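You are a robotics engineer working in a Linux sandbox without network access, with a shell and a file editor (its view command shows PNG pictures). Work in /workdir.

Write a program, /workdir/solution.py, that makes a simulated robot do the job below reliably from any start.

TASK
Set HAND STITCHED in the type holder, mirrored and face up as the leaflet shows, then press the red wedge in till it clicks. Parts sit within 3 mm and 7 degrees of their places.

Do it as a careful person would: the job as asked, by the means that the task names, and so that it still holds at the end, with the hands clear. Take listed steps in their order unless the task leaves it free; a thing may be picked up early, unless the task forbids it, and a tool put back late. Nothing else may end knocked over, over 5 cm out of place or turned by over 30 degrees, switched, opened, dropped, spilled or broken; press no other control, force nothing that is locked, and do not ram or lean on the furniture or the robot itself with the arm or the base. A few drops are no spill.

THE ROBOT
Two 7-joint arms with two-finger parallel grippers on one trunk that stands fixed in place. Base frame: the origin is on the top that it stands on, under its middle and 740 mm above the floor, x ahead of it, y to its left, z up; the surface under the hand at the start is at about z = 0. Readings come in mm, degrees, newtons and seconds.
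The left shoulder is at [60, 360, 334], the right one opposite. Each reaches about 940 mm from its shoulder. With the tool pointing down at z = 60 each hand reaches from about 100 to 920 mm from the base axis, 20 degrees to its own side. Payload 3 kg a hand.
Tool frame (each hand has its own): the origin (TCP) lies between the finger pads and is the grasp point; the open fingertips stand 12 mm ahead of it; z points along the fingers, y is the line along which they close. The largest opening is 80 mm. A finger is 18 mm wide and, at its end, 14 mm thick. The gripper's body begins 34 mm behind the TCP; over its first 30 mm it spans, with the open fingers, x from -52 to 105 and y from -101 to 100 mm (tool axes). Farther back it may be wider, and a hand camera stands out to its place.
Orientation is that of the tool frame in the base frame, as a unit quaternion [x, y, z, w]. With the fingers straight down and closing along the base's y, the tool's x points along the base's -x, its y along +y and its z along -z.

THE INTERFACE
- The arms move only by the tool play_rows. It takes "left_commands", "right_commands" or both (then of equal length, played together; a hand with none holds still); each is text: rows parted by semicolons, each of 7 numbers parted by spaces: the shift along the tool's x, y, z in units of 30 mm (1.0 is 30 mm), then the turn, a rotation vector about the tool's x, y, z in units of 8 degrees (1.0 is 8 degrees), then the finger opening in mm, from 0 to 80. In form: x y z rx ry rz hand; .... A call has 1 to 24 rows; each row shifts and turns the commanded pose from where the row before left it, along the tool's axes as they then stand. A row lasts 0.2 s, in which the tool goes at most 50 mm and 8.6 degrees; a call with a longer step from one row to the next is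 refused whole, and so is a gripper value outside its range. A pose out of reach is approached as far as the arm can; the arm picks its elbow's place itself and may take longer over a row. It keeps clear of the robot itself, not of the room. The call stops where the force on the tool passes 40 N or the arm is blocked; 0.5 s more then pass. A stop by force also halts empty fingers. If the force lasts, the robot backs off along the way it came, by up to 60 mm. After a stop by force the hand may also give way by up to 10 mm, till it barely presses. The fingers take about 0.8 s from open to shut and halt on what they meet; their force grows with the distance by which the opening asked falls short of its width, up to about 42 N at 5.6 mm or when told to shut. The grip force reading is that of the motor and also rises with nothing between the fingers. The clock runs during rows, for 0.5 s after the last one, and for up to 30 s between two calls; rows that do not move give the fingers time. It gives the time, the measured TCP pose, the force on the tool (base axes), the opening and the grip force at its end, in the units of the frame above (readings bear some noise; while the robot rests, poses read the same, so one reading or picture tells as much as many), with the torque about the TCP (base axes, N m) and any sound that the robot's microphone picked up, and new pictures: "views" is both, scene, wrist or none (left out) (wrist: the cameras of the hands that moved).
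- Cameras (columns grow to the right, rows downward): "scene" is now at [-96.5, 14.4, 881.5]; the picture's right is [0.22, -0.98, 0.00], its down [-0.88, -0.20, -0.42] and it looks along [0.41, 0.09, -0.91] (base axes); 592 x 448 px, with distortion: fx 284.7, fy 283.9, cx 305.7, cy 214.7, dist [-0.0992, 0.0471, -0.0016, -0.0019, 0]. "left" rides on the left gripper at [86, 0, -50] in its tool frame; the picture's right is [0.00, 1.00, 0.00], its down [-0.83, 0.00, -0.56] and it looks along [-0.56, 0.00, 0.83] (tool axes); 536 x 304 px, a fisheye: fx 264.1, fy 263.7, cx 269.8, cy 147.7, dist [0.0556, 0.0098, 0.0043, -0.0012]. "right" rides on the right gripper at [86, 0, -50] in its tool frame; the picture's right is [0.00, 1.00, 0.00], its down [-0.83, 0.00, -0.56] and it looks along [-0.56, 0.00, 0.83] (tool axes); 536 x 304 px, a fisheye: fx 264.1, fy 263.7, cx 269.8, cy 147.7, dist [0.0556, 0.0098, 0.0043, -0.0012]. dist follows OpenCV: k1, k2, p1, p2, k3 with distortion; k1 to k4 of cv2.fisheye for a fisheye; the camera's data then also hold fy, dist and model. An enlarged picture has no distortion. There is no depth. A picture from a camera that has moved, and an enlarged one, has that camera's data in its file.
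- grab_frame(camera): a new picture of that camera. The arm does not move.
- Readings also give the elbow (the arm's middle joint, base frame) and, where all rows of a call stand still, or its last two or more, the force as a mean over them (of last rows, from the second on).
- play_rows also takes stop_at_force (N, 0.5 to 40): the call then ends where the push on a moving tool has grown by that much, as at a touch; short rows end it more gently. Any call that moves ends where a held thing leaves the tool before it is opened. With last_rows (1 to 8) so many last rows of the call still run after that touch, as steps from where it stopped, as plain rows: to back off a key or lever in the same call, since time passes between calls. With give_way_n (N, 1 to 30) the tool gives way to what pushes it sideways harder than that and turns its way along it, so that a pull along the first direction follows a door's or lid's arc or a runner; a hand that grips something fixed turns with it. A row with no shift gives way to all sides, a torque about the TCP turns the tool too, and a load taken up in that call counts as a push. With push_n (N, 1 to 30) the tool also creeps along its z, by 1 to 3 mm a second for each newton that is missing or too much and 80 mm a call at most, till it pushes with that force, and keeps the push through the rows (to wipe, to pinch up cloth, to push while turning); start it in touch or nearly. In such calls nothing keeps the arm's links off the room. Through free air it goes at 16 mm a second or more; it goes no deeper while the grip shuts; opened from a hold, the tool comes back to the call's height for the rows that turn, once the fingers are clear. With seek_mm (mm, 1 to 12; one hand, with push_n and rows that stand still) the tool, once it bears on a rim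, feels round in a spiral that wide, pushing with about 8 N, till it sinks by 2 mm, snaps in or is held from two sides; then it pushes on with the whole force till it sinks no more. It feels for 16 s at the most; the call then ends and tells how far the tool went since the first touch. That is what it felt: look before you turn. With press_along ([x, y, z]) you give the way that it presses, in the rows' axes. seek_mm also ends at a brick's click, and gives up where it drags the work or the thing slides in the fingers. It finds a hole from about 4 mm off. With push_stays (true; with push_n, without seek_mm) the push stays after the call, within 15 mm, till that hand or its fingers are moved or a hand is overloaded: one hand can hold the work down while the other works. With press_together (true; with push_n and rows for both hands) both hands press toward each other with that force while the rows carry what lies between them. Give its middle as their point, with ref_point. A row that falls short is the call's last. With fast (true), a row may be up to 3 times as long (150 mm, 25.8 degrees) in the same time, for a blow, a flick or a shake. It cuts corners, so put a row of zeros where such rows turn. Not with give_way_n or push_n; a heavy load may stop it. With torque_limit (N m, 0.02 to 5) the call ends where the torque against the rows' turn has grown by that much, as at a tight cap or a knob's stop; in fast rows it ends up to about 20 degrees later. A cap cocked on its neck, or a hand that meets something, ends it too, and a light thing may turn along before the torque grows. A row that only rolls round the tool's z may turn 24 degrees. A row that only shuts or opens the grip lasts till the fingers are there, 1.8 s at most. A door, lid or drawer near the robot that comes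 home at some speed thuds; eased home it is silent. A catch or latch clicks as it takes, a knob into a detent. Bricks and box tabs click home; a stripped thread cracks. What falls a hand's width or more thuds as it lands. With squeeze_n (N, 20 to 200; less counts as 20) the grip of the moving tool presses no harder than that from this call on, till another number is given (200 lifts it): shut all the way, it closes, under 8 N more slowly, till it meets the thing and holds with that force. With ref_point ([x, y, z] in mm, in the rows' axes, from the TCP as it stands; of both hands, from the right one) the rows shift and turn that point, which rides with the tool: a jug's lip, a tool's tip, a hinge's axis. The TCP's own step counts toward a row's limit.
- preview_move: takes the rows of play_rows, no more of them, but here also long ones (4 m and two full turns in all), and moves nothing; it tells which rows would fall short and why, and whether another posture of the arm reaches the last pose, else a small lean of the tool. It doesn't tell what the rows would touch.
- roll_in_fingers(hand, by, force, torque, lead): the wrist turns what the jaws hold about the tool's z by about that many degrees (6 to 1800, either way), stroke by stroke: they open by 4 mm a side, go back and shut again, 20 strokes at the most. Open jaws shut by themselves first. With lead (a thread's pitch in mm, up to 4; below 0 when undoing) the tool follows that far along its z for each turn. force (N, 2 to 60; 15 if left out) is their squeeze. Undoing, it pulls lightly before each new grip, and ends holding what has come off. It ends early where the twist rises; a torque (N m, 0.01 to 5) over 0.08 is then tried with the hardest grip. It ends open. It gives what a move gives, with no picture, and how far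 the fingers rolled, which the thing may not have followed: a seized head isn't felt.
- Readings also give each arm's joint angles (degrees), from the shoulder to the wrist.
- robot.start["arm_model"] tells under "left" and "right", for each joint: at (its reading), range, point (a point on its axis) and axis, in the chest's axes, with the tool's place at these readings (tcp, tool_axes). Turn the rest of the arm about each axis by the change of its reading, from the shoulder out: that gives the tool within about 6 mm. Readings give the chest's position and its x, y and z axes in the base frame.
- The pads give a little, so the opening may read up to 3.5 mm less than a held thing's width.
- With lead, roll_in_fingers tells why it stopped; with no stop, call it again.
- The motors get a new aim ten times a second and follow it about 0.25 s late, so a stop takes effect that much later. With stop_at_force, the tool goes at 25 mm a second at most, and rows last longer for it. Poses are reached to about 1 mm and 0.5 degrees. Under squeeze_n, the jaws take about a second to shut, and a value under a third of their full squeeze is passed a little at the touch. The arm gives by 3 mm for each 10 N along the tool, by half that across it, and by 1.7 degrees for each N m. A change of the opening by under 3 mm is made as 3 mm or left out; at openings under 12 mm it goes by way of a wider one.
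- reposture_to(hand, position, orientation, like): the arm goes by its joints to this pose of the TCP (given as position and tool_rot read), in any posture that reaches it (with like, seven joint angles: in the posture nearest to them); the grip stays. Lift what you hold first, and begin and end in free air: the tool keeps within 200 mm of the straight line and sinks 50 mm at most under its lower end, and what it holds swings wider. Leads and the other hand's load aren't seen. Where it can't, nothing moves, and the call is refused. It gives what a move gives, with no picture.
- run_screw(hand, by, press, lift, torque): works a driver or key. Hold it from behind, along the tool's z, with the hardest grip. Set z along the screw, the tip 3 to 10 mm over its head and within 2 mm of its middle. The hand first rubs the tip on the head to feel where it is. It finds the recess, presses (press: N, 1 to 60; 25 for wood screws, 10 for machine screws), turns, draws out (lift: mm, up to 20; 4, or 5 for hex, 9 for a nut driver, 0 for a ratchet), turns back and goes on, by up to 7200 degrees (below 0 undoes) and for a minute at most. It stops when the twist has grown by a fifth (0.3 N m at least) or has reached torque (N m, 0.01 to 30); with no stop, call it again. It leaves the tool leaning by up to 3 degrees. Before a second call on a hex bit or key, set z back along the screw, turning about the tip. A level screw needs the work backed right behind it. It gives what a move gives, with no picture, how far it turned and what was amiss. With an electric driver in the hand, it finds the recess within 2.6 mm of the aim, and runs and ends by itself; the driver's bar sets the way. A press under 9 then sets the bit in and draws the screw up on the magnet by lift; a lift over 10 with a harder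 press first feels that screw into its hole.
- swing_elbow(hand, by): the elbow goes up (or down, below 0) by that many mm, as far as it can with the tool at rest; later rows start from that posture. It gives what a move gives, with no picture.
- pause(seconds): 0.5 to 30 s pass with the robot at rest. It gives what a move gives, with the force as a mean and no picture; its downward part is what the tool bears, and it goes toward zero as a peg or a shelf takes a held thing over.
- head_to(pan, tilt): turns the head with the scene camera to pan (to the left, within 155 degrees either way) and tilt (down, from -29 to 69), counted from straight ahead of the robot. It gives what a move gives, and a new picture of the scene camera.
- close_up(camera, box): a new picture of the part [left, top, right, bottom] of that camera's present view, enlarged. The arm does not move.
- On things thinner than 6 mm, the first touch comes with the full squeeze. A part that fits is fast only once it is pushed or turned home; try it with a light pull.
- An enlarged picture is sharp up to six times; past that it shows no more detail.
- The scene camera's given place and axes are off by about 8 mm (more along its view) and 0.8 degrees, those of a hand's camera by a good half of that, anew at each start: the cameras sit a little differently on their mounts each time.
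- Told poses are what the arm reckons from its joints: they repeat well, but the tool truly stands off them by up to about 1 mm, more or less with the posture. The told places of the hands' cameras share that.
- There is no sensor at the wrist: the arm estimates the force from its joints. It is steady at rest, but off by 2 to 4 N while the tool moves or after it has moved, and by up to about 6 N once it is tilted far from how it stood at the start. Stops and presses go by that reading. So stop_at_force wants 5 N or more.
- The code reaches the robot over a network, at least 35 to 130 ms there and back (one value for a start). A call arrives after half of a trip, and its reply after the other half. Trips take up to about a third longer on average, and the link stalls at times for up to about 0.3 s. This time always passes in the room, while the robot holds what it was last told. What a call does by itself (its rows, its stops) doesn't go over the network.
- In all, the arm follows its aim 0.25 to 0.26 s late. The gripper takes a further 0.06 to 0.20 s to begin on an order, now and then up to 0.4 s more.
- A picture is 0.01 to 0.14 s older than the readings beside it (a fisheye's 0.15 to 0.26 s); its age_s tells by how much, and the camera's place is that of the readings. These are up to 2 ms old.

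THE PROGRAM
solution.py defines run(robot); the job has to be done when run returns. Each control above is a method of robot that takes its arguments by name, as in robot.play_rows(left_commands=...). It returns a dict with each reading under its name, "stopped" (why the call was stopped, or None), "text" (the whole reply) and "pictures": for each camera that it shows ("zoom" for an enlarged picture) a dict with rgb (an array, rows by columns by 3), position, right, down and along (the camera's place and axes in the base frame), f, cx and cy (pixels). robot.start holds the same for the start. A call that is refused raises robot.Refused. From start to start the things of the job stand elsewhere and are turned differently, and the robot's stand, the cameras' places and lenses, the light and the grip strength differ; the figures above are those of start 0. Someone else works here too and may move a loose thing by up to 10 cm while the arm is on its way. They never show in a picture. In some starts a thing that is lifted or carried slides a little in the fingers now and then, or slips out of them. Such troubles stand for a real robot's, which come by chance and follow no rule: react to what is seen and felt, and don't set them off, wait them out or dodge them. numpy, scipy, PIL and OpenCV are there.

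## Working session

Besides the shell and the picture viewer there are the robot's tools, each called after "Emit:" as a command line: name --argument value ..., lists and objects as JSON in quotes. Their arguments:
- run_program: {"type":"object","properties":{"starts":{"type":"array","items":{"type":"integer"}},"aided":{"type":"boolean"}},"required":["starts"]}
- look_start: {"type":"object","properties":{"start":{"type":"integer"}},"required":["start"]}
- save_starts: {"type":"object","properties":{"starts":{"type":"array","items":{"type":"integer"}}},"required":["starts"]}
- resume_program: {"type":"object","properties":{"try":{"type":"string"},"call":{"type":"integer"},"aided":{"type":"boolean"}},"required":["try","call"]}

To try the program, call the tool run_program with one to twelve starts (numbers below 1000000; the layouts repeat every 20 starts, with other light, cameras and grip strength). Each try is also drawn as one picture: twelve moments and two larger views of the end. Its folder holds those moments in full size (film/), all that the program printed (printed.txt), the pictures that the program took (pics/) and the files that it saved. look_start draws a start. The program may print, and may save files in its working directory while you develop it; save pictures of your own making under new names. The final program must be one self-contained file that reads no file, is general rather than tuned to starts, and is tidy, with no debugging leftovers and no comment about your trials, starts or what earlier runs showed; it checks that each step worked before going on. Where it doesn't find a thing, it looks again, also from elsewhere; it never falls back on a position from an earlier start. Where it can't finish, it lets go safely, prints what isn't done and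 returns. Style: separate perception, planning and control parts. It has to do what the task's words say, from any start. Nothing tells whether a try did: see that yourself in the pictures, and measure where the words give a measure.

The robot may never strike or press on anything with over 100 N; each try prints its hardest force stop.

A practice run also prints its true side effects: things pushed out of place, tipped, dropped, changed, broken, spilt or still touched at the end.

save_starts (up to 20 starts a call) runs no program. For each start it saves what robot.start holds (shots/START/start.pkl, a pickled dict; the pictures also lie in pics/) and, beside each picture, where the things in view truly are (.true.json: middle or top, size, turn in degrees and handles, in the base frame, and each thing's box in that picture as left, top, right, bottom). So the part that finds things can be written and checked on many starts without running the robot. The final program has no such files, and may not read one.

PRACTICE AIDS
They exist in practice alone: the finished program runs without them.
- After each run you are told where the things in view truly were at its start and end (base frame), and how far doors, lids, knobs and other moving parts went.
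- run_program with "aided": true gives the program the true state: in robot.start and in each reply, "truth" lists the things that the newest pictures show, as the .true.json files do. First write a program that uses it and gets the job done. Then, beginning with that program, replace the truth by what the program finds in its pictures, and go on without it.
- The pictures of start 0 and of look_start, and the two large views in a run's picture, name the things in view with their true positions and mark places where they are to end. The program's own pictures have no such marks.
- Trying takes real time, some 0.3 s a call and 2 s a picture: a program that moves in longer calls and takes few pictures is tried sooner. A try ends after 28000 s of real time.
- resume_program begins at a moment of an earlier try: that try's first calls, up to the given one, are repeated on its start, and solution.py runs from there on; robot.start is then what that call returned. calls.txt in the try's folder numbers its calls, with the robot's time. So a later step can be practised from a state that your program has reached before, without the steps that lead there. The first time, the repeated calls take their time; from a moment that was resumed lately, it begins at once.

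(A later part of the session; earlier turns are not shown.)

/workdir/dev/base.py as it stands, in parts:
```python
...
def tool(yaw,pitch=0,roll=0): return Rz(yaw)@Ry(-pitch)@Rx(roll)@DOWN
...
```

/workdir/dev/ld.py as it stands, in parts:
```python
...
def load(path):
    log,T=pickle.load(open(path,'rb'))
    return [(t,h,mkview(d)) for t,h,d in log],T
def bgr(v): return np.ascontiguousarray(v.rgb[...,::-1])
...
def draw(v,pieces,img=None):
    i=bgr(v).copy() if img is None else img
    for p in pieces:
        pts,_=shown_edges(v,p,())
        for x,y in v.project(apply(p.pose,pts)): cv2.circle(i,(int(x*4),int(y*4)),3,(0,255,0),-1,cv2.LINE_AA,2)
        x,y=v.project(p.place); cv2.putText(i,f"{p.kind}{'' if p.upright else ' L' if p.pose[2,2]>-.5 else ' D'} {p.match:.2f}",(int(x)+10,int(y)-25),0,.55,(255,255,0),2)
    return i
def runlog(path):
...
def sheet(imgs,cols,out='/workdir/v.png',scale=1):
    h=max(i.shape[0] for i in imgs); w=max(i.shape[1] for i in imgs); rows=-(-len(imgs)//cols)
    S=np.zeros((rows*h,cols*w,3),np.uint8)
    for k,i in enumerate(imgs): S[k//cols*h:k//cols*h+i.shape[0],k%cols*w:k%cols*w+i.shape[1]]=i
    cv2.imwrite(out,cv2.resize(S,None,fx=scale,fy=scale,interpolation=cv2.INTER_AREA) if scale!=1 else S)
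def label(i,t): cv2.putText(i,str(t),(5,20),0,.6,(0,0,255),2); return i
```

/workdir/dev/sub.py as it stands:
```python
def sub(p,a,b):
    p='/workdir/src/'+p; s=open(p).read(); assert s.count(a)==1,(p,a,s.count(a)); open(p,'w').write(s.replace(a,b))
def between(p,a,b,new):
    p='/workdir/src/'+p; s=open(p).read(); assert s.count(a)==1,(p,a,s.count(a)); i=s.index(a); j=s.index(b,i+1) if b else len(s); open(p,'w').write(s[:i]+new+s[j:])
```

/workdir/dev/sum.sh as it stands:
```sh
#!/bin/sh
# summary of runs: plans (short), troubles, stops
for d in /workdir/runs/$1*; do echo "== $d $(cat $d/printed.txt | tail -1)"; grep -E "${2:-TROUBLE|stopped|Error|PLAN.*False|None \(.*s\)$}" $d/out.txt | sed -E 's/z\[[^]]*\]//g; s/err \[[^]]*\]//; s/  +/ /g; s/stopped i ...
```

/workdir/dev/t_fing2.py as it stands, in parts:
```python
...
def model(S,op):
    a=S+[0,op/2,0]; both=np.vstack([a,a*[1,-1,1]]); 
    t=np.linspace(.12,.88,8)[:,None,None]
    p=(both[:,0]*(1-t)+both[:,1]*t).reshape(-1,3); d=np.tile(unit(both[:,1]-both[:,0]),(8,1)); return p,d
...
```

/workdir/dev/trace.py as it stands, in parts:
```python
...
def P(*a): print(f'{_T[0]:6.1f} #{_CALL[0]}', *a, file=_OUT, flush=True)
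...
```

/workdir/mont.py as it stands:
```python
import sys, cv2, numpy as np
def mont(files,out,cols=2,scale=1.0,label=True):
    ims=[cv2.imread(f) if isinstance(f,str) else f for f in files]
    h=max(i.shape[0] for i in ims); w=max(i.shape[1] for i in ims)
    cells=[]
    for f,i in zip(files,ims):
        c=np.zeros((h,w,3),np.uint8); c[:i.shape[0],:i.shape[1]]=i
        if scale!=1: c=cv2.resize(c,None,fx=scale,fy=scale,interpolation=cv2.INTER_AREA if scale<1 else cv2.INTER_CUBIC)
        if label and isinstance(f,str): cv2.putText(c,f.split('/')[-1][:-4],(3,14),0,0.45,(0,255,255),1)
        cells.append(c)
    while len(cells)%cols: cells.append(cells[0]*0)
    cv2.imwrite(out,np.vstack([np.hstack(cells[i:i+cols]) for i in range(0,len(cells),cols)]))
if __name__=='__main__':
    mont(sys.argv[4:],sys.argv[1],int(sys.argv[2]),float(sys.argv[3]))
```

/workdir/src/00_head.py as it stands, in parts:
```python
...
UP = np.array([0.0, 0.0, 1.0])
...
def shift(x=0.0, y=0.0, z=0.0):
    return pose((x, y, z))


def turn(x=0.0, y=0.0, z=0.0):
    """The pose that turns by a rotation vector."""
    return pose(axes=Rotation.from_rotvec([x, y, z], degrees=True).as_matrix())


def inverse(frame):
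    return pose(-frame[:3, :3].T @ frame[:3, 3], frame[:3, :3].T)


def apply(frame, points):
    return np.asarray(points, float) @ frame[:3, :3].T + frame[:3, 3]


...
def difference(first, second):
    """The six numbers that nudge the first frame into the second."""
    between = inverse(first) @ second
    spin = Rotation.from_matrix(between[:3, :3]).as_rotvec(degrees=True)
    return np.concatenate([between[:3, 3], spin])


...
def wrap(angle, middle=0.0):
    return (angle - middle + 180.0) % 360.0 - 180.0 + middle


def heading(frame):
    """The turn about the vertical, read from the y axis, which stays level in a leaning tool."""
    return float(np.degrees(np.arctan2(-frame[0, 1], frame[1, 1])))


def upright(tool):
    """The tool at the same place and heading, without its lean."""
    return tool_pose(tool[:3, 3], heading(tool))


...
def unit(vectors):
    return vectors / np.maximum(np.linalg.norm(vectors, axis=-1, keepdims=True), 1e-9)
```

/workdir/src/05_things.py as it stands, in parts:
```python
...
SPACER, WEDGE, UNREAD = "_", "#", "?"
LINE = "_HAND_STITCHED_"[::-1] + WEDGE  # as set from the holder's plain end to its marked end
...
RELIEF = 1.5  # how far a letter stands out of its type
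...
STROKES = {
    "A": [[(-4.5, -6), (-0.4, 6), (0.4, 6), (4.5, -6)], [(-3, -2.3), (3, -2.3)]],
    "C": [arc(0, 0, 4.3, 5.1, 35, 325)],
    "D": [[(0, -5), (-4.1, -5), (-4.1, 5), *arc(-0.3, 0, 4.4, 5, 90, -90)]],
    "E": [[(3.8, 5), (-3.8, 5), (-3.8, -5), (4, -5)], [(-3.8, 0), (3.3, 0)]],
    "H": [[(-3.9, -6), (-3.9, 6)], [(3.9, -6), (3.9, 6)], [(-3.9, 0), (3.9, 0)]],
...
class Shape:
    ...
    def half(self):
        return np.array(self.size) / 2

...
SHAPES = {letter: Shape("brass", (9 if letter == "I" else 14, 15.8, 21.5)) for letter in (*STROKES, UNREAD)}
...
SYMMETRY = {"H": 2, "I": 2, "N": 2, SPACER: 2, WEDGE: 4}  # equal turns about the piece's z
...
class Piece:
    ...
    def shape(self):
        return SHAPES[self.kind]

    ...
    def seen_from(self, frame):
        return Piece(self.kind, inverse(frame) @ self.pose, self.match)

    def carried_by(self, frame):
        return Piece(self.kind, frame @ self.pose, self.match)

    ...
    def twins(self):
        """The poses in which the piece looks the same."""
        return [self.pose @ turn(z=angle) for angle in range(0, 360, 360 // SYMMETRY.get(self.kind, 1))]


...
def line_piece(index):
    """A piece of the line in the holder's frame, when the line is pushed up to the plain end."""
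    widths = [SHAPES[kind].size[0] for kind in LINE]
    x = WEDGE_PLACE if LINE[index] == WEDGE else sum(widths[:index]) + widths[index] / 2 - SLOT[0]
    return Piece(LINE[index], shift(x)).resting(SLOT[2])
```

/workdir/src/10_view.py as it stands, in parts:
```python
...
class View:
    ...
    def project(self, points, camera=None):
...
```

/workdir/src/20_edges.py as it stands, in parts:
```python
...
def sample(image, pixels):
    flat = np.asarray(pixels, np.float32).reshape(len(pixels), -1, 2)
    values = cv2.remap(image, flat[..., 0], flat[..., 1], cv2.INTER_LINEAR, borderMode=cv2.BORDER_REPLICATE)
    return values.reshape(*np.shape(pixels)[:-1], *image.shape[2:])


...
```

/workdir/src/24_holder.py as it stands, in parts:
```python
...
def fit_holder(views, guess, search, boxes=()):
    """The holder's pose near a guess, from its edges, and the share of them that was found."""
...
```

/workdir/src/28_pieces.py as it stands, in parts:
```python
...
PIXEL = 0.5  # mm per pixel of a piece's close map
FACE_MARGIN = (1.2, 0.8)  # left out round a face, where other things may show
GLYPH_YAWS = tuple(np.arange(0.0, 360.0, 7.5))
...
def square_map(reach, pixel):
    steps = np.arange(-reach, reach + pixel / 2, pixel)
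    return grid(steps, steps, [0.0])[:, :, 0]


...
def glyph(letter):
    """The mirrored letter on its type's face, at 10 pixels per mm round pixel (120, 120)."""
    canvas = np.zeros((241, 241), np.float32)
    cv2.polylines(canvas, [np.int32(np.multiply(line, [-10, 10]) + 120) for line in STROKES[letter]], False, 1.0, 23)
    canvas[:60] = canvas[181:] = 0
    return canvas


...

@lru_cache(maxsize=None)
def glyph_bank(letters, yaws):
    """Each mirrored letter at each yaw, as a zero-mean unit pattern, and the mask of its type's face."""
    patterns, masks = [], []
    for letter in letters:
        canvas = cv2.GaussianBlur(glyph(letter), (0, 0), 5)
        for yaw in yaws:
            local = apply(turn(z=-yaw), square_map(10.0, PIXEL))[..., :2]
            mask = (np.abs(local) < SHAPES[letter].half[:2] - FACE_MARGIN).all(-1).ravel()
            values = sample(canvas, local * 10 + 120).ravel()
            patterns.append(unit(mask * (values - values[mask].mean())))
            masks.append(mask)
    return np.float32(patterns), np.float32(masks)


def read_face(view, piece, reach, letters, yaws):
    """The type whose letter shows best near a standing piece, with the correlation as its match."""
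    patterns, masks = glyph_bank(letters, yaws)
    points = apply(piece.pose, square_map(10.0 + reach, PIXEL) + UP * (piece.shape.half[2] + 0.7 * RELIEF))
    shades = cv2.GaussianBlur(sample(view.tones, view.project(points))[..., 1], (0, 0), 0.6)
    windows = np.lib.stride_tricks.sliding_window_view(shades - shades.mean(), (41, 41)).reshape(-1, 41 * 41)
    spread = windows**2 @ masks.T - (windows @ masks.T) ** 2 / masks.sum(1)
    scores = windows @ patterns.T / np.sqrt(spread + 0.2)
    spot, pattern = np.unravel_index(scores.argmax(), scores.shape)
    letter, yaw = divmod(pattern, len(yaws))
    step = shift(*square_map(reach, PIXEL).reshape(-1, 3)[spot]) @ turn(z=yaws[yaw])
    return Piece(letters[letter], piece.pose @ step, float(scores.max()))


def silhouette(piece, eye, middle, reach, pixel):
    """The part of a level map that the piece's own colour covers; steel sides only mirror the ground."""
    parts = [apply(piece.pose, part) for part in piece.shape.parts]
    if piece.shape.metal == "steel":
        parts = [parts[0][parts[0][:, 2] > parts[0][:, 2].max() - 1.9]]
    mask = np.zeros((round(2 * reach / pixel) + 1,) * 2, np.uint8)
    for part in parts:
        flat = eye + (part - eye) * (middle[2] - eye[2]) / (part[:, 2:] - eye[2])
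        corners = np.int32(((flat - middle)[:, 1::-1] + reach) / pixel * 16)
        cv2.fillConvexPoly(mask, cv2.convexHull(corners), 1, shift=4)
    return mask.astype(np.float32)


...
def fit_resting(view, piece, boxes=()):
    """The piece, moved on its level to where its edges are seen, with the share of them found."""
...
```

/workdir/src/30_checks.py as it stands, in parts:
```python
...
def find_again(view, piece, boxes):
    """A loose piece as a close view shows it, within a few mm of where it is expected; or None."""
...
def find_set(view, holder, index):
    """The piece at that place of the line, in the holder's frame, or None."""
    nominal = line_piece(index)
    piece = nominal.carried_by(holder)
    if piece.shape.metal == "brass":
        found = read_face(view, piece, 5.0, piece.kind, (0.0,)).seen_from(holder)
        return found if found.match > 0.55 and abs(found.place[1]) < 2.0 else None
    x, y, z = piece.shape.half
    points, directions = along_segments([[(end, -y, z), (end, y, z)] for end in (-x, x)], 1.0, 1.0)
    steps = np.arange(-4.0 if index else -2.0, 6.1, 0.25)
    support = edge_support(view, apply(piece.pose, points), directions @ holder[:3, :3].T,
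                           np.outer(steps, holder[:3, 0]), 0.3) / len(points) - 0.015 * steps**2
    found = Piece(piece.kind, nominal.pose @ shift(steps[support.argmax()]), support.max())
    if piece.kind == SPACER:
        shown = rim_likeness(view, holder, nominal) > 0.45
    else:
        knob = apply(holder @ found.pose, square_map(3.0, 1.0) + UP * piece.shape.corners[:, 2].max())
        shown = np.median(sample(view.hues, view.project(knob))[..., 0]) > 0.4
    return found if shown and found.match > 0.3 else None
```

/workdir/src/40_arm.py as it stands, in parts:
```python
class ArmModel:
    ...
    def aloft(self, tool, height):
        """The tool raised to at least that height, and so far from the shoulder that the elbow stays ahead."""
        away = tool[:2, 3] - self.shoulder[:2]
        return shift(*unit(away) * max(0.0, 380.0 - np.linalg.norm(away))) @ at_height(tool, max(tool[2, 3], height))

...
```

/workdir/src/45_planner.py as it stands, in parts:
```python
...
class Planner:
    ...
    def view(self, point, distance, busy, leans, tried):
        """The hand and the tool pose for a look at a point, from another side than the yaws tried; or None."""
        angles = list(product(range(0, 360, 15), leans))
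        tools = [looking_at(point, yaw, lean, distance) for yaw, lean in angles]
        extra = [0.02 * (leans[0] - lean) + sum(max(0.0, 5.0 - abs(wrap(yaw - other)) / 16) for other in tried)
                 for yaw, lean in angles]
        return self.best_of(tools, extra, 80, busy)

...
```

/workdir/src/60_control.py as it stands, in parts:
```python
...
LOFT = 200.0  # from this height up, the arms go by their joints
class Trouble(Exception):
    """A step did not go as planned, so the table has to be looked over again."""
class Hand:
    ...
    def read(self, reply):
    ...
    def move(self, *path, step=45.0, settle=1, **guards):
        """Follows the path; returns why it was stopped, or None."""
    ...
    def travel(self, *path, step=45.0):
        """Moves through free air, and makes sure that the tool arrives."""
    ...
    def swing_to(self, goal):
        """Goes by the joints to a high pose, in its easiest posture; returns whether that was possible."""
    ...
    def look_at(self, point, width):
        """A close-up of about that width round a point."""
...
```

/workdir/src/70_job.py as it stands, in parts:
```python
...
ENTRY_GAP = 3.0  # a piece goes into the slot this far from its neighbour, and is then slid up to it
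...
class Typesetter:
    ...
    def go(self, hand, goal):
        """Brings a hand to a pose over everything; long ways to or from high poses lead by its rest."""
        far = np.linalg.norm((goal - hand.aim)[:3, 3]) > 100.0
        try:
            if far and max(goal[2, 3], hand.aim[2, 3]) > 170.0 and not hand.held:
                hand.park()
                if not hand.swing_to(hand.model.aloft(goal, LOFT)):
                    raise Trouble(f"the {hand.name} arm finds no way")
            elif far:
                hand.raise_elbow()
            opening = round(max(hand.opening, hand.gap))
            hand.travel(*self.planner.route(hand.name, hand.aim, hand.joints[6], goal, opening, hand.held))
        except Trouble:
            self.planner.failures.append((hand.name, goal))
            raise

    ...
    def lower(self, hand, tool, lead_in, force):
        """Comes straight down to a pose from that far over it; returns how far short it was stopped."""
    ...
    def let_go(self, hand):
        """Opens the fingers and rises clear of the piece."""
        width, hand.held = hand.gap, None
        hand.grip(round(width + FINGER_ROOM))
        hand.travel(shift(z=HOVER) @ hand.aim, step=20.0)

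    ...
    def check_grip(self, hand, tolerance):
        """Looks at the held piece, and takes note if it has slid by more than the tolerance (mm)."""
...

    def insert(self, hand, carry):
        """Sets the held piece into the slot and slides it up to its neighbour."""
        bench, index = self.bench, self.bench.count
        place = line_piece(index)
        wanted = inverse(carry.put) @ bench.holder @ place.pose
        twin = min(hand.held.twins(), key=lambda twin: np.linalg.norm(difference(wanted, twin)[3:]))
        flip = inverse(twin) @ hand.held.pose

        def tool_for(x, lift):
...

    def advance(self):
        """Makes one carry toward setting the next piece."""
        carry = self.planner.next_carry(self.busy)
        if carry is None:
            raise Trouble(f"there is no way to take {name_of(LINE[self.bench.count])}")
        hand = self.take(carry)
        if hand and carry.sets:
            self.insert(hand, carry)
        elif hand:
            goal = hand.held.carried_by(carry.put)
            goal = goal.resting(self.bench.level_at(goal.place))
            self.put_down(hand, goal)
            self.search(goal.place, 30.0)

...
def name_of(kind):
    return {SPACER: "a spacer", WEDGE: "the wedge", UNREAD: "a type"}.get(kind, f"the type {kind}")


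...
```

```bash
cd /workdir && cp -r src /tmp/src_before_glare && python - <<'EOF'
exec(open('dev/sub.py').read())
sub('70_job.py','''                if not hand.swing_to(hand.model.aloft(goal, LOFT)):
                    raise Trouble(f"the {hand.name} arm finds no way")
''','''                hand.swing_to(hand.model.aloft(goal, LOFT))
''')
between('28_pieces.py','@lru_cache(maxsize=None)\ndef glyph_bank','def silhouette','''@lru_cache(maxsize=None)
def glyph_bank(letters, yaws):
    """Each mirrored letter at each yaw as a unit pattern, its face's mask, and smooth shadings to be ignored."""
    patterns, masks, shadings = [], [], []
    for letter in letters:
        canvas = cv2.GaussianBlur(glyph(letter), (0, 0), 5)
        for yaw in yaws:
            local = apply(turn(z=-yaw), square_map(10.0, PIXEL))[..., :2]
            mask = (np.abs(local) < SHAPES[letter].half[:2] - FACE_MARGIN).all(-1).ravel()
            x, y = local.reshape(-1, 2).T
            smooth = np.linalg.qr(np.array([mask, mask * x, mask * y, mask * y**2]).T)[0]
            values = mask * sample(canvas, local * 10 + 120).ravel()
            patterns.append(unit(values - smooth @ (values @ smooth)))
            masks.append(mask)
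            shadings.append(smooth)
    return np.float32(patterns), np.float32(masks), np.float32(shadings).T


def read_face(view, piece, reach, letters, yaws):
    """The type whose letter shows best near a standing piece, with the correlation as its match."""
    patterns, masks, shadings = glyph_bank(letters, yaws)
    points = apply(piece.pose, square_map(10.0 + reach, PIXEL) + UP * (piece.shape.half[2] + 0.7 * RELIEF))
    shades = cv2.GaussianBlur(sample(view.tones, view.project(points))[..., 1], (0, 0), 0.6)
    windows = np.lib.stride_tricks.sliding_window_view(shades - shades.mean(), (41, 41)).reshape(-1, 41 * 41)
    spread = windows**2 @ masks.T - sum((windows @ shading) ** 2 for shading in shadings)
    scores = windows @ patterns.T / np.sqrt(spread + 0.2)
    spot, pattern = np.unravel_index(scores.argmax(), scores.shape)
    letter, yaw = divmod(pattern, len(yaws))
    step = shift(*square_map(reach, PIXEL).reshape(-1, 3)[spot]) @ turn(z=yaws[yaw])
    return Piece(letters[letter], piece.pose @ step, float(scores.max()))


''')
EOF
cat > dev/t_read.py <<'EOF'
# compares old and new letter reading on the logged tray views
exec(open('/workdir/dev/ld.py').read())
from multiprocessing import Pool
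old={}
for f in sorted(glob.glob('/tmp/src_before_glare/*.py')): exec(compile(open(f).read(),f,'exec'),old)
def one(r):
    L,V=runlog(r); out=[]
    for n,a,res in L:
        if n=='find_pieces':
            for p in res:
                if p.kind in STROKES and p.upright:
                    st=Piece('?',shift(*p.place)); row=[r,a[0].n,p.kind]
                    for rf in (old['read_face'],read_face):
                        best=rf(a[0],st,6.0,''.join(STROKES),GLYPH_YAWS)
                        others=rf(a[0],st,6.0,''.join(k for k in STROKES if k!=p.kind),GLYPH_YAWS)
                        own=rf(a[0],st,6.0,p.kind,GLYPH_YAWS)
                        row+=[best.kind,own.match,others.match,others.kind,abs(wrap((heading(best.pose)-heading(p.pose))*SYMMETRY.get(p.kind,1)))/SYMMETRY.get(p.kind,1)]
                    out.append(row)
    return out
rs=[r.split('/')[-1] for r in sorted(glob.glob('/workdir/runs/019*')+glob.glob('/workdir/runs/022*')+glob.glob('/workdir/runs/021*'))]
with Pool(4) as P: R=sum(P.map(one,rs),[])
pickle.dump(R,open('/tmp/read.pkl','wb'))
for name,o in (('old',3),('new',8)):
    own=np.array([r[o+1] for r in R]); oth=np.array([r[o+2] for r in R]); yaw=np.array([r[o+4] for r in R])
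    print(name,len(R),'own',np.percentile(own,[0,1,5,50]),'margin',np.percentile(own-oth,[0,1,5,50]),'yawerr',np.percentile(yaw,[50,99,100]),'wrong',sum(r[o]!=r[2] for r in R))
    for k in STROKES: 
        s=np.array([r[2]==k for r in R]); print('   ',k,s.sum(),np.percentile(own[s],[0,50]),np.percentile((own-oth)[s],[0,50]))
EOF
nproc; OMP_NUM_THREADS=1 OPENBLAS_NUM_THREADS=1 timeout 560 python dev/t_read.py
```

```text
2
```

```bash
cd /workdir; pgrep -af t_read; grep -n "shadings" src/28_pieces.py | head; grep -n "swing_to" src/70_job.py; ls /tmp/read.pkl; free -m; ls -d runs/019* runs/021* runs/022* | wc -l
```

```text
54:    """Each mirrored letter at each yaw as a unit pattern, its face's mask, and smooth shadings to be ignored."""
55:    patterns, masks, shadings = [], [], []
66:            shadings.append(smooth)
67:    return np.float32(patterns), np.float32(masks), np.float32(shadings).T
72:    patterns, masks, shadings = glyph_bank(letters, yaws)
76:    spread = windows**2 @ masks.T - sum((windows @ shading) ** 2 for shading in shadings)
43:                hand.swing_to(hand.model.aloft(goal, LOFT))
74:                hand.swing_to(goal)
               total        used        free      shared  buff/cache   available
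Mem:            3984         261        3819          13          55        3723
Swap:              0           0           0
20ls: cannot access '/tmp/read.pkl': No such file or directory
```

```bash
cd /workdir && python - <<'EOF'
exec(open('dev/sub.py').read())
sub('28_pieces.py','''            shadings.append(smooth)
    return np.float32(patterns), np.float32(masks), np.float32(shadings).T
''','''            shadings.append(smooth.T)
    return np.float32(patterns), np.float32(masks), np.float32(np.stack(shadings, 1))
''')
sub('28_pieces.py','sum((windows @ shading) ** 2 for shading in shadings)','sum((windows @ shading.T) ** 2 for shading in shadings)')
EOF
cat > /tmp/t.py <<'EOF'
exec(open('/workdir/dev/ld.py').read())
L,V=runlog('019')
a,res=[(a,res) for n,a,res in L if n=='find_pieces'][0]
p=[p for p in res if p.kind in STROKES][0]
for k in range(3):
    t=time.time(); r=read_face(a[0],Piece('?',shift(*p.place)),6.0,''.join(STROKES),GLYPH_YAWS); print(time.time()-t,r.kind,r.match,p.kind)
print([x.flags.c_contiguous for x in glyph_bank(''.join(STROKES),GLYPH_YAWS)])
EOF
timeout 100 python /tmp/t.py
```

```text
0.19866156578063965 T 0.9711668491363525 T
0.024962902069091797 T 0.9711668491363525 T
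0.026044368743896484 T 0.9711668491363525 T
[True, True, False]
```

```bash
cd /workdir && sed -i 's/Pool(4)/Pool(2)/' dev/t_read.py && time OMP_NUM_THREADS=1 OPENBLAS_NUM_THREADS=1 timeout 500 python dev/t_read.py
```

```text
old 1336 own [0.7  0.9  0.93 0.96] margin [-0.    0.07  0.08  0.17] yawerr [ 2.07  5.26 84.55] wrong 1
    A 134 [0.88 0.96] [0.18 0.24]
    C 54 [0.9  0.93] [0.08 0.11]
    D 163 [0.7  0.97] [0.   0.17]
    E 30 [0.92 0.96] [0.18 0.2 ]
    H 171 [0.88 0.96] [0.04 0.09]
    I 69 [0.93 0.98] [0.19 0.24]
    L 151 [0.7  0.96] [-0.   0.1]
    N 137 [0.89 0.97] [0.13 0.19]
    P 142 [0.91 0.97] [0.13 0.16]
    S 109 [0.93 0.95] [0.18 0.24]
    T 176 [0.93 0.97] [0.09 0.15]
new 1336 own [0.61 0.9  0.92 0.96] margin [-0.13  0.04  0.06  0.12] yawerr [  2.08   5.6  175.37] wrong 4
    A 134 [0.88 0.95] [0.14 0.17]
    C 54 [0.9  0.93] [0.06 0.07]
    D 163 [0.77 0.97] [0.04 0.12]
    E 30 [0.92 0.96] [0.13 0.17]
    H 171 [0.87 0.95] [0.02 0.06]
    I 69 [0.94 0.98] [0.16 0.19]
    L 151 [0.61 0.96] [-0.13  0.08]
    N 137 [0.9  0.96] [0.08 0.13]
    P 142 [0.91 0.96] [0.1  0.13]
    S 109 [0.94 0.96] [0.21 0.26]
    T 176 [0.93 0.97] [0.08 0.11]
real	1m56.471s
user	3m20.744s
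sys	0m3.429s
```

```bash
cd /workdir && cat > /tmp/t.py <<'EOF'
import pickle
R=pickle.load(open('/tmp/read.pkl','rb'))
for r in R:
    if r[4]<0.86 or r[4]-r[5]<0.05 or r[3]!=r[2] or r[8]!=r[2] or r[7]>10 or r[12]>10: print([round(x,2) if isinstance(x,float) else x for x in r])
EOF
python /tmp/t.py
```

```text
['019_start101', 119, 'L', 'L', 0.71, 0.67, 'I', 4.63, 'I', 0.61, 0.74, 'I', 175.37]
['021_start107', 135, 'L', 'D', 0.7, 0.71, 'D', 84.55, 'D', 0.74, 0.78, 'D', 84.55]
['021_start107', 139, 'D', 'D', 0.7, 0.69, 'L', 0.01, 'D', 0.77, 0.73, 'L', 7.49]
['021_start107', 143, 'L', 'L', 0.71, 0.69, 'D', 10.3, 'D', 0.73, 0.78, 'D', 102.2]
['021_start107', 327, 'D', 'D', 0.71, 0.69, 'L', 5.58, 'D', 0.78, 0.72, 'L', 5.58]
['021_start107', 412, 'D', 'D', 0.7, 0.7, 'L', 7.1, 'D', 0.78, 0.73, 'L', 7.1]
['021_start107', 420, 'L', 'L', 0.72, 0.69, 'T', 0.0, 'D', 0.74, 0.78, 'D', 82.5]
['022_start126', 103, 'H', 'H', 0.91, 0.87, 'I', 3.69, 'H', 0.9, 0.87, 'I', 3.69]
```

```bash
cd /workdir && grep -n "v119 " runs/019_start101/out.txt | cut -c1-400; cat > /tmp/t.py <<'EOF'
exec(open('/workdir/dev/ld.py').read())
ims=[]
for r,k in (('019_start101',119),('021_start107',135)):
    L,V=runlog(r)
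    for n,a,res in L:
        if n=='find_pieces' and a[0].n==k: ims.append(draw(a[0],res))
sheet(ims,2)
EOF
python /tmp/t.py
```

```text
518: 739.7 #473    find_pieces v119  => (<A [282.2 332.9  15.8] h-84.3 z[ 0.  0. 10.] m0.79>, <L [285.1 245.3  10.8] h122.9 z[ 0.  0. 10.] m0.18>, <_ [268.3 133.5  21.5] h-18.1 z[-10.   0.   0.] m0.32>) (1.4s)
```

View /workdir/v.png

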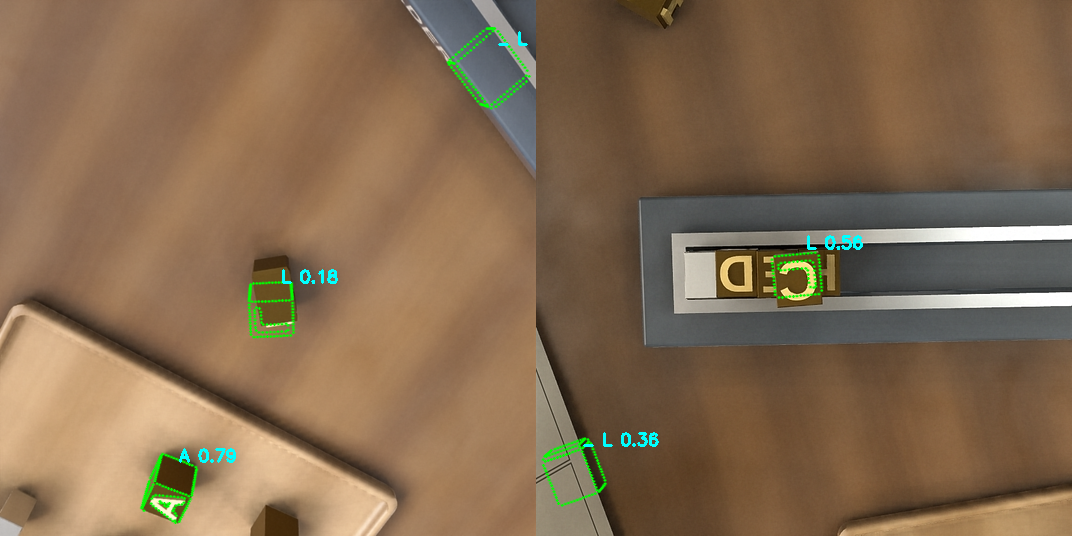

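```bash
cd /workdir && python - <<'EOF'
exec(open('dev/sub.py').read())
sub('28_pieces.py','''    """Each mirrored letter at each yaw as a unit pattern, its face's mask, and smooth shadings to be ignored."""
''','''    """Each mirrored letter at each yaw as a unit pattern, its face's mask, and the shadings to be ignored.

    Broad shadings help to tell letters apart; where only one letter is sought, they count as glare.
    """
''')
sub('28_pieces.py','''            smooth = np.linalg.qr(np.array([mask, mask * x, mask * y, mask * y**2]).T)[0]
''','''            terms = [mask, mask * x, mask * y, mask * y**2] if len(letters) == 1 else [mask]
            smooth = np.linalg.qr(np.array(terms, float).T)[0]
''')
between('70_job.py','    def insert(self, hand, carry):','    def advance(self):','''    def measure_slot(self, hand, behind):
        """Measures the holder round the end of the line; returns how much longer the line is than it should be."""
        bench, last, over = self.bench, self.bench.count - 1, hand.aim
        for lean in (0.0, 20.0):
            if lean:
                hand.travel(shift(z=12.0) @ over @ turn(y=lean))
            view = hand.look_at(apply(bench.holder, [behind + 10.0, 0.0, 30.0]), 90.0)
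            if lean:
                hand.travel(over)
            boxes = [hand.held.carried_by(view.tool).box, *(piece.box for piece in bench.row)]
            holder, match = fit_holder([view], bench.holder, 3.0, boxes)
            neighbour = bench.count and find_set(view, holder, last)
            if match > 0.3 and neighbour is not None:
                bench.holder = holder
                return neighbour.place[0] - line_piece(last).place[0] if neighbour else 0.0
        raise Trouble("the holder is not where it was")

    def insert(self, hand, carry):
        """Sets the held piece into the slot and slides it up to its neighbour."""
        bench, index = self.bench, self.bench.count
        place = line_piece(index)
        wanted = inverse(carry.put) @ bench.holder @ place.pose
        twin = min(hand.held.twins(), key=lambda twin: np.linalg.norm(difference(wanted, twin)[3:]))
        flip = inverse(twin) @ hand.held.pose

        def tool_for(x, lift):
            return bench.holder @ shift(x - place.place[0], 0, lift) @ place.pose @ flip @ inverse(hand.held.pose)

        for tolerance in (2.5, 0.0, 0.0):
            behind = place.place[0] - place.shape.half[0] - 7.0
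            self.go(hand, upright(tool_for(behind, 36.0)) @ shift(-18.0))
            self.last_seen = hand.tool[:3, 3]
            self.check_grip(hand, tolerance)
            slack = self.measure_slot(hand, behind)
            if place.kind == WEDGE:
                entry, lift = place.place[0], 3.0
            else:
                entry, lift = place.place[0] + slack + ENTRY_GAP, 1.2
            if self.lower(hand, tool_for(entry, lift), 26.0, 12.0) < 2.5:
                break
            hand.travel(shift(z=30.0) @ hand.aim, step=16.0)
        else:
            raise Trouble(f"{name_of(place.kind)} does not go into the slot")
        if place.kind != WEDGE:
            hand.move(tool_for(place.place[0] + min(slack, 0.0) - 0.8, lift), step=1.0, stop_at_force=9.0)
        self.released = max(self.released, index + 1)
        self.let_go(hand)
        view = hand.look_at(apply(bench.holder, place.place), 90.0)
        if find_set(view, bench.holder, index) is None:
            raise Trouble(f"{name_of(place.kind)} is not in its place")
        bench.count += 1

''')
EOF
cat > dev/t_fs.py <<'EOF'
# replays find_set / find_again on logged runs and reports changes
exec(open('/workdir/dev/ld.py').read())
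from multiprocessing import Pool
def one(r):
    L,V=runlog(r); out=[]
    for n,a,res in L:
        if n=='find_set' and LINE[a[2]] in STROKES:
            p=line_piece(a[2]).carried_by(a[1]); f=read_face(a[0],p,5.0,p.kind,(0.0,)).seen_from(a[1])
            out.append((r,n,a[0].n,p.kind,res is not None,f.match,f.place[1],f.place[0]-(res or line_piece(a[2])).place[0]))
        if n=='find_again' and a[1].kind in STROKES and a[1].upright:
            f=find_again(*a); m=read_face(a[0],a[1],6.0,a[1].kind,(-7.5,0.0,7.5)).match
            out.append((r,n,a[0].n,a[1].kind,res is not None,m,float(f is not None),np.linalg.norm(f.place-res.place) if f and res else 0))
    return out
rs=[r.split('/')[-1] for p in sys.argv[1:] for r in sorted(glob.glob(f'/workdir/runs/{p}*'))]
with Pool(2) as P: R=sum(P.map(one,rs),[])
for n in ('find_set','find_again'):
    ok=[r for r in R if r[1]==n and r[4]]
    print(n,len(ok),'match',np.percentile([r[5] for r in ok],[0,1,10,50]),'shift',np.percentile([abs(r[7]) for r in ok],[50,99,100]))
    for r in R:
        if r[1]==n and not r[4]: print('   ',*[round(x,2) if isinstance(x,float) else x for x in r])
EOF
OMP_NUM_THREADS=1 timeout 500 python dev/t_fs.py 019 021 022
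```

```text
find_set 1232 match [0.63 0.82 0.89 0.94] shift [0.  0.5 0.5]
    021_start101 find_set 111 H False 0.36 -0.5 -5.0
    021_start101 find_set 113 H False 0.26 1.0 -3.5
    021_start103 find_set 317 D False 0.44 4.5 -4.5
    021_start103 find_set 318 D False 0.44 4.5 -3.5
    021_start107 find_set 70 H False 0.46 -4.0 2.0
    021_start107 find_set 72 H False 0.39 -4.0 1.5
    021_start107 find_set 85 H False 0.45 -4.0 1.5
    021_start107 find_set 87 H False 0.42 -4.0 1.0
    021_start107 find_set 130 E False 0.58 -2.0 3.5
    021_start107 find_set 132 E False 0.46 -1.0 -0.5
    021_start107 find_set 233 E False 0.57 -1.0 -0.0
    021_start107 find_set 317 E False 0.57 -2.0 -0.0
    021_start107 find_set 319 E False 0.46 0.0 -1.0
    021_start107 find_set 407 E False 0.56 -0.5 0.0
    021_start107 find_set 409 E False 0.44 -1.0 -0.5
    021_start107 find_set 498 H False 0.52 -0.0 -1.5
    021_start107 find_set 500 H False 0.47 0.5 -5.0
    022_start123 find_set 63 H False 0.61 0.0 0.5
    022_start123 find_set 80 C False 0.76 -0.0 0.0
    022_start123 find_set 92 C False 0.74 -0.0 0.5
    022_start123 find_set 104 C False 0.75 -0.5 0.0
    022_start123 find_set 116 C False 0.75 -0.5 0.0
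    022_start123 find_set 138 C False 0.73 0.0 0.5
    022_start123 find_set 150 C False 0.77 -0.5 0.5
    022_start128 find_set 26 D False 0.81 0.5 0.5
    022_start128 find_set 41 D False 0.79 0.5 0.5
    022_start128 find_set 100 H False 0.81 0.0 -1.5
    022_start128 find_set 115 H False 0.76 0.0 0.0
    022_start128 find_set 130 H False 0.81 0.5 0.0
    022_start128 find_set 160 H False 0.73 0.5 0.5
    022_start128 find_set 176 H False 0.78 0.5 0.5
    022_start128 find_set 192 H False 0.83 -0.0 1.5
find_again 268 match [0.73 0.84 0.88 0.92] shift [0.   0.17 0.2 ]
    021_start103 find_again 43 H False 0.04 0.0 0
    021_start104 find_again 55 C False 0.15 0.0 0
    022_start121 find_again 120 H False 0.06 0.0 0
    022_start122 find_again 29 C False 0.11 0.0 0
    022_start123 find_again 242 A False 0.84 0.0 0
    022_start123 find_again 252 A False 0.91 0.0 0
    022_start128 find_again 54 E False 0.14 0.0 0
```

```bash
cd /workdir && sed -i 's/return found if found.match > 0.55 and abs(found.place\[1\]) < 2.0 else None/return found if found.match > 0.6 and abs(found.place[1]) < 2.0 else None/' src/30_checks.py && sh dev/sum.sh 022_start123 "TROUBLE" 150; grep -B7 -A3 "fingers met" runs/022_start123/out.txt | cut -c1-260; grep -B8 "wedge is not in its" runs/022_start123/out.txt | cut -c1-260; cat > /tmp/t.py <<'EOF'
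exec(open('/workdir/dev/ld.py').read())
ims=[]
L,V=runlog('022_start123')
for n,a,res in L:
    if n=='find_again' and a[0].n in(242,252):
        read=read_face(a[0],a[1],6.0,a[1].kind,(-7.5,0.0,7.5)); f=fit_resting(a[0],read,a[2]); print(a[1].place,read.place,f.place,f.match); ims.append(draw(a[0],[f]))
    if n=='find_set' and a[2]==15 and res is None: ims.append(label(bgr(a[0]),a[0].n))
sheet(ims,3)
EOF
python /tmp/t.py
```

```text
== /workdir/runs/022_start123 The line is set and the wedge has clicked in.
 200.9 #121 TROUBLE the fingers met something beside the type C
 269.2 #162 TROUBLE a piece slipped out of the fingers
 438.8 #250 TROUBLE the holder is not where it was
 548.2 #318 TROUBLE the holder is not where it was
 623.0 #365 TROUBLE the holder is not where it was
 694.4 #412 TROUBLE the holder is not where it was
 767.0 #459 TROUBLE the holder is not where it was
 836.2 #503 TROUBLE a piece slipped out of the fingers
 902.4 #546 TROUBLE the holder is not where it was
 978.3 #594 TROUBLE the holder is not where it was
1228.0 #738 TROUBLE the right arm finds no way
1278.8 #771 TROUBLE the right arm finds no way
1316.5 #800 TROUBLE the right arm finds no way
1362.2 #833 TROUBLE the right arm finds no way
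1508.0 #916 TROUBLE a piece slipped out of the fingers
1583.5 #960 TROUBLE the type A is not where it was
1640.3 #997 TROUBLE the type A is not where it was
1866.2 #1122 TROUBLE the wedge is not in its place
 192.5 #116     move left [[256.4  86.7  88.7] h-174.5 l-0.1] 1  err [-0.1  0.5 -0.2  0.2 -0.   0.1] F [-0.7 -0.8  0.3] gap 24.2 q [  13   -1   42  167    1   14 -121]  
 192.5 #117    find_set v30 3 nominal -61.0 => <H [-62.5   0.   26.7] h-0.0 z[ 0.  0. 10.] m0.87> (0.0s)
 192.5 #117 PLAN 4 Carry(1.61 left <C [ 322.  -218.2   15.7] h164.0 z[ 0.  0. 10.] m0.83> [[ 319.4 -217.5   28. ] h-16.0 l-0.0] -> [[273.3  88.4  39. ] h-174.5 l-0.0] True) (0.1s)
 193.4 #118     swing_elbow None [  13.   -0.   42.  167.    1.   14. -121.]
 198.4 #119     move left [[ 319.4 -217.5   76. ] h-16.0 l-0.0] 5  err [ 0.4  0.5 -1.1  0.1 -0.2 -0. ] F [-0.6 -1.   0.1] gap 24.2 q [ 59  36   7 108  -7  36  54]  
 198.4 #120    find_again v31 <C [ 322.  -218.2   15.7] h164.0 z[ 0.  0. 10.] m0.83> => <C [ 321.6 -218.7   15.7] h162.3 z[ 0.  0. 10.] m0.86> (0.0s)
 200.9 #121     move left [[ 319.  -217.9   28. ] h-17.7 l-0.0] 6 9.0 err [ -0.4  -0.2 -11.    0.1   0.2  -0.2] F [-1.6 -1.7  1. ] gap 24.2 q [ 59  40   7 107  -8  34  53] stopped in row 7 (left hand): the force on the tool changed by as much as was asked; the
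 200.9 #121 TROUBLE the fingers met something beside the type C
 202.1 #122     move left [[ 319.3 -218.2   75. ] h-17.5 l0.2] 1  err [ 0.5  0.8  0.3 -0.   0.   0.1] F [-0.6 -1.6  0.6] gap 24.2 q [ 59  36   7 108  -7  36  53]  
 203.1 #123     move left [[ 319.2 -217.9   75. ] h-17.5 l0.2] 1  err [ 0.3  0.5  0.4 -0.   0.   0.1] F [-0.5 -1.6  0.6] gap 24.2 q [ 59  36   7 108  -7  36  53]  
 204.6 #124     move left [[ 319.2 -217.8  200. ] h-17.5 l0.2] 2  err [ 0.4 -0.3 -0.1  0.  -0.  -0.1] F [-2.2 -0.8  0.6] gap 24.2 q [ 57  23   9 107  -4  50  51]  
1860.4 #1116     move left [[418.7 103.3  75.1] h5.7 l-0.0] 5  err [-0.3  0.9  0.2  0.1  0.1 -0.1] F [-2.1 -1.4  0. ] gap 15.0 q [ 59  15 -21 148  17  19  29]  
1860.4 #1117    fit_held v286 <# [ 2.   0.  12.1] h-90.0 z[  0.   0. -10.] m0.93> => <# [ 1.   0.1 13.2] h-90.0 z[  0.   -0.2 -10. ] m0.99> (0.1s)
1860.4 #1118    fit_holder (v287) [[314.9  93.    0. ] h5.7 l0.0] => ([[315.6  92.4   0. ] h5.9 l0.0], 0.49) (0.0s)
1860.4 #1118    find_set v287 14 nominal 83.5 => <_ [84.8  0.  25.9] h-0.0 z[ 0.  0. 10.] m0.49> (0.0s)
1863.3 #1119     move left [[416.3 102.9  42.1] h5.9 l0.1] 6 12.0 err [-0.1 -0.3 -0.1  0.1  0.  -0.2] F [-0.3 -1.6 -0.7] gap 15.0 q [ 56  21 -15 146  23  15  25]  
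1864.9 #1120     move left  0  err [0. 0. 0. 0. 0. 0.] F [-1.8 -1.1 -0.7] gap 24.2 q [ 56  21 -15 146  23  14  25]  
1866.2 #1121     move left [[416.3 102.9  90.1] h5.9 l0.1] 1  err [ 0.3 -0.1  0.5  0.1 -0.1 -0.2] F [-1.4 -1.4 -0.2] gap 24.2 q [ 61  12 -23 149  14  21  32]  
1866.2 #1122    find_set v288 15 nominal 99.3 => None (0.0s)
1866.2 #1122 TROUBLE the wedge is not in its place
[300.45 276.3   10.75] [303.42 283.19  10.75] [303.16 282.66  10.75] 0.37220294731823916
[301.02 276.34  10.75] [302.1  282.75  10.75] [302.25 282.26  10.75] 0.4641259815151454
```

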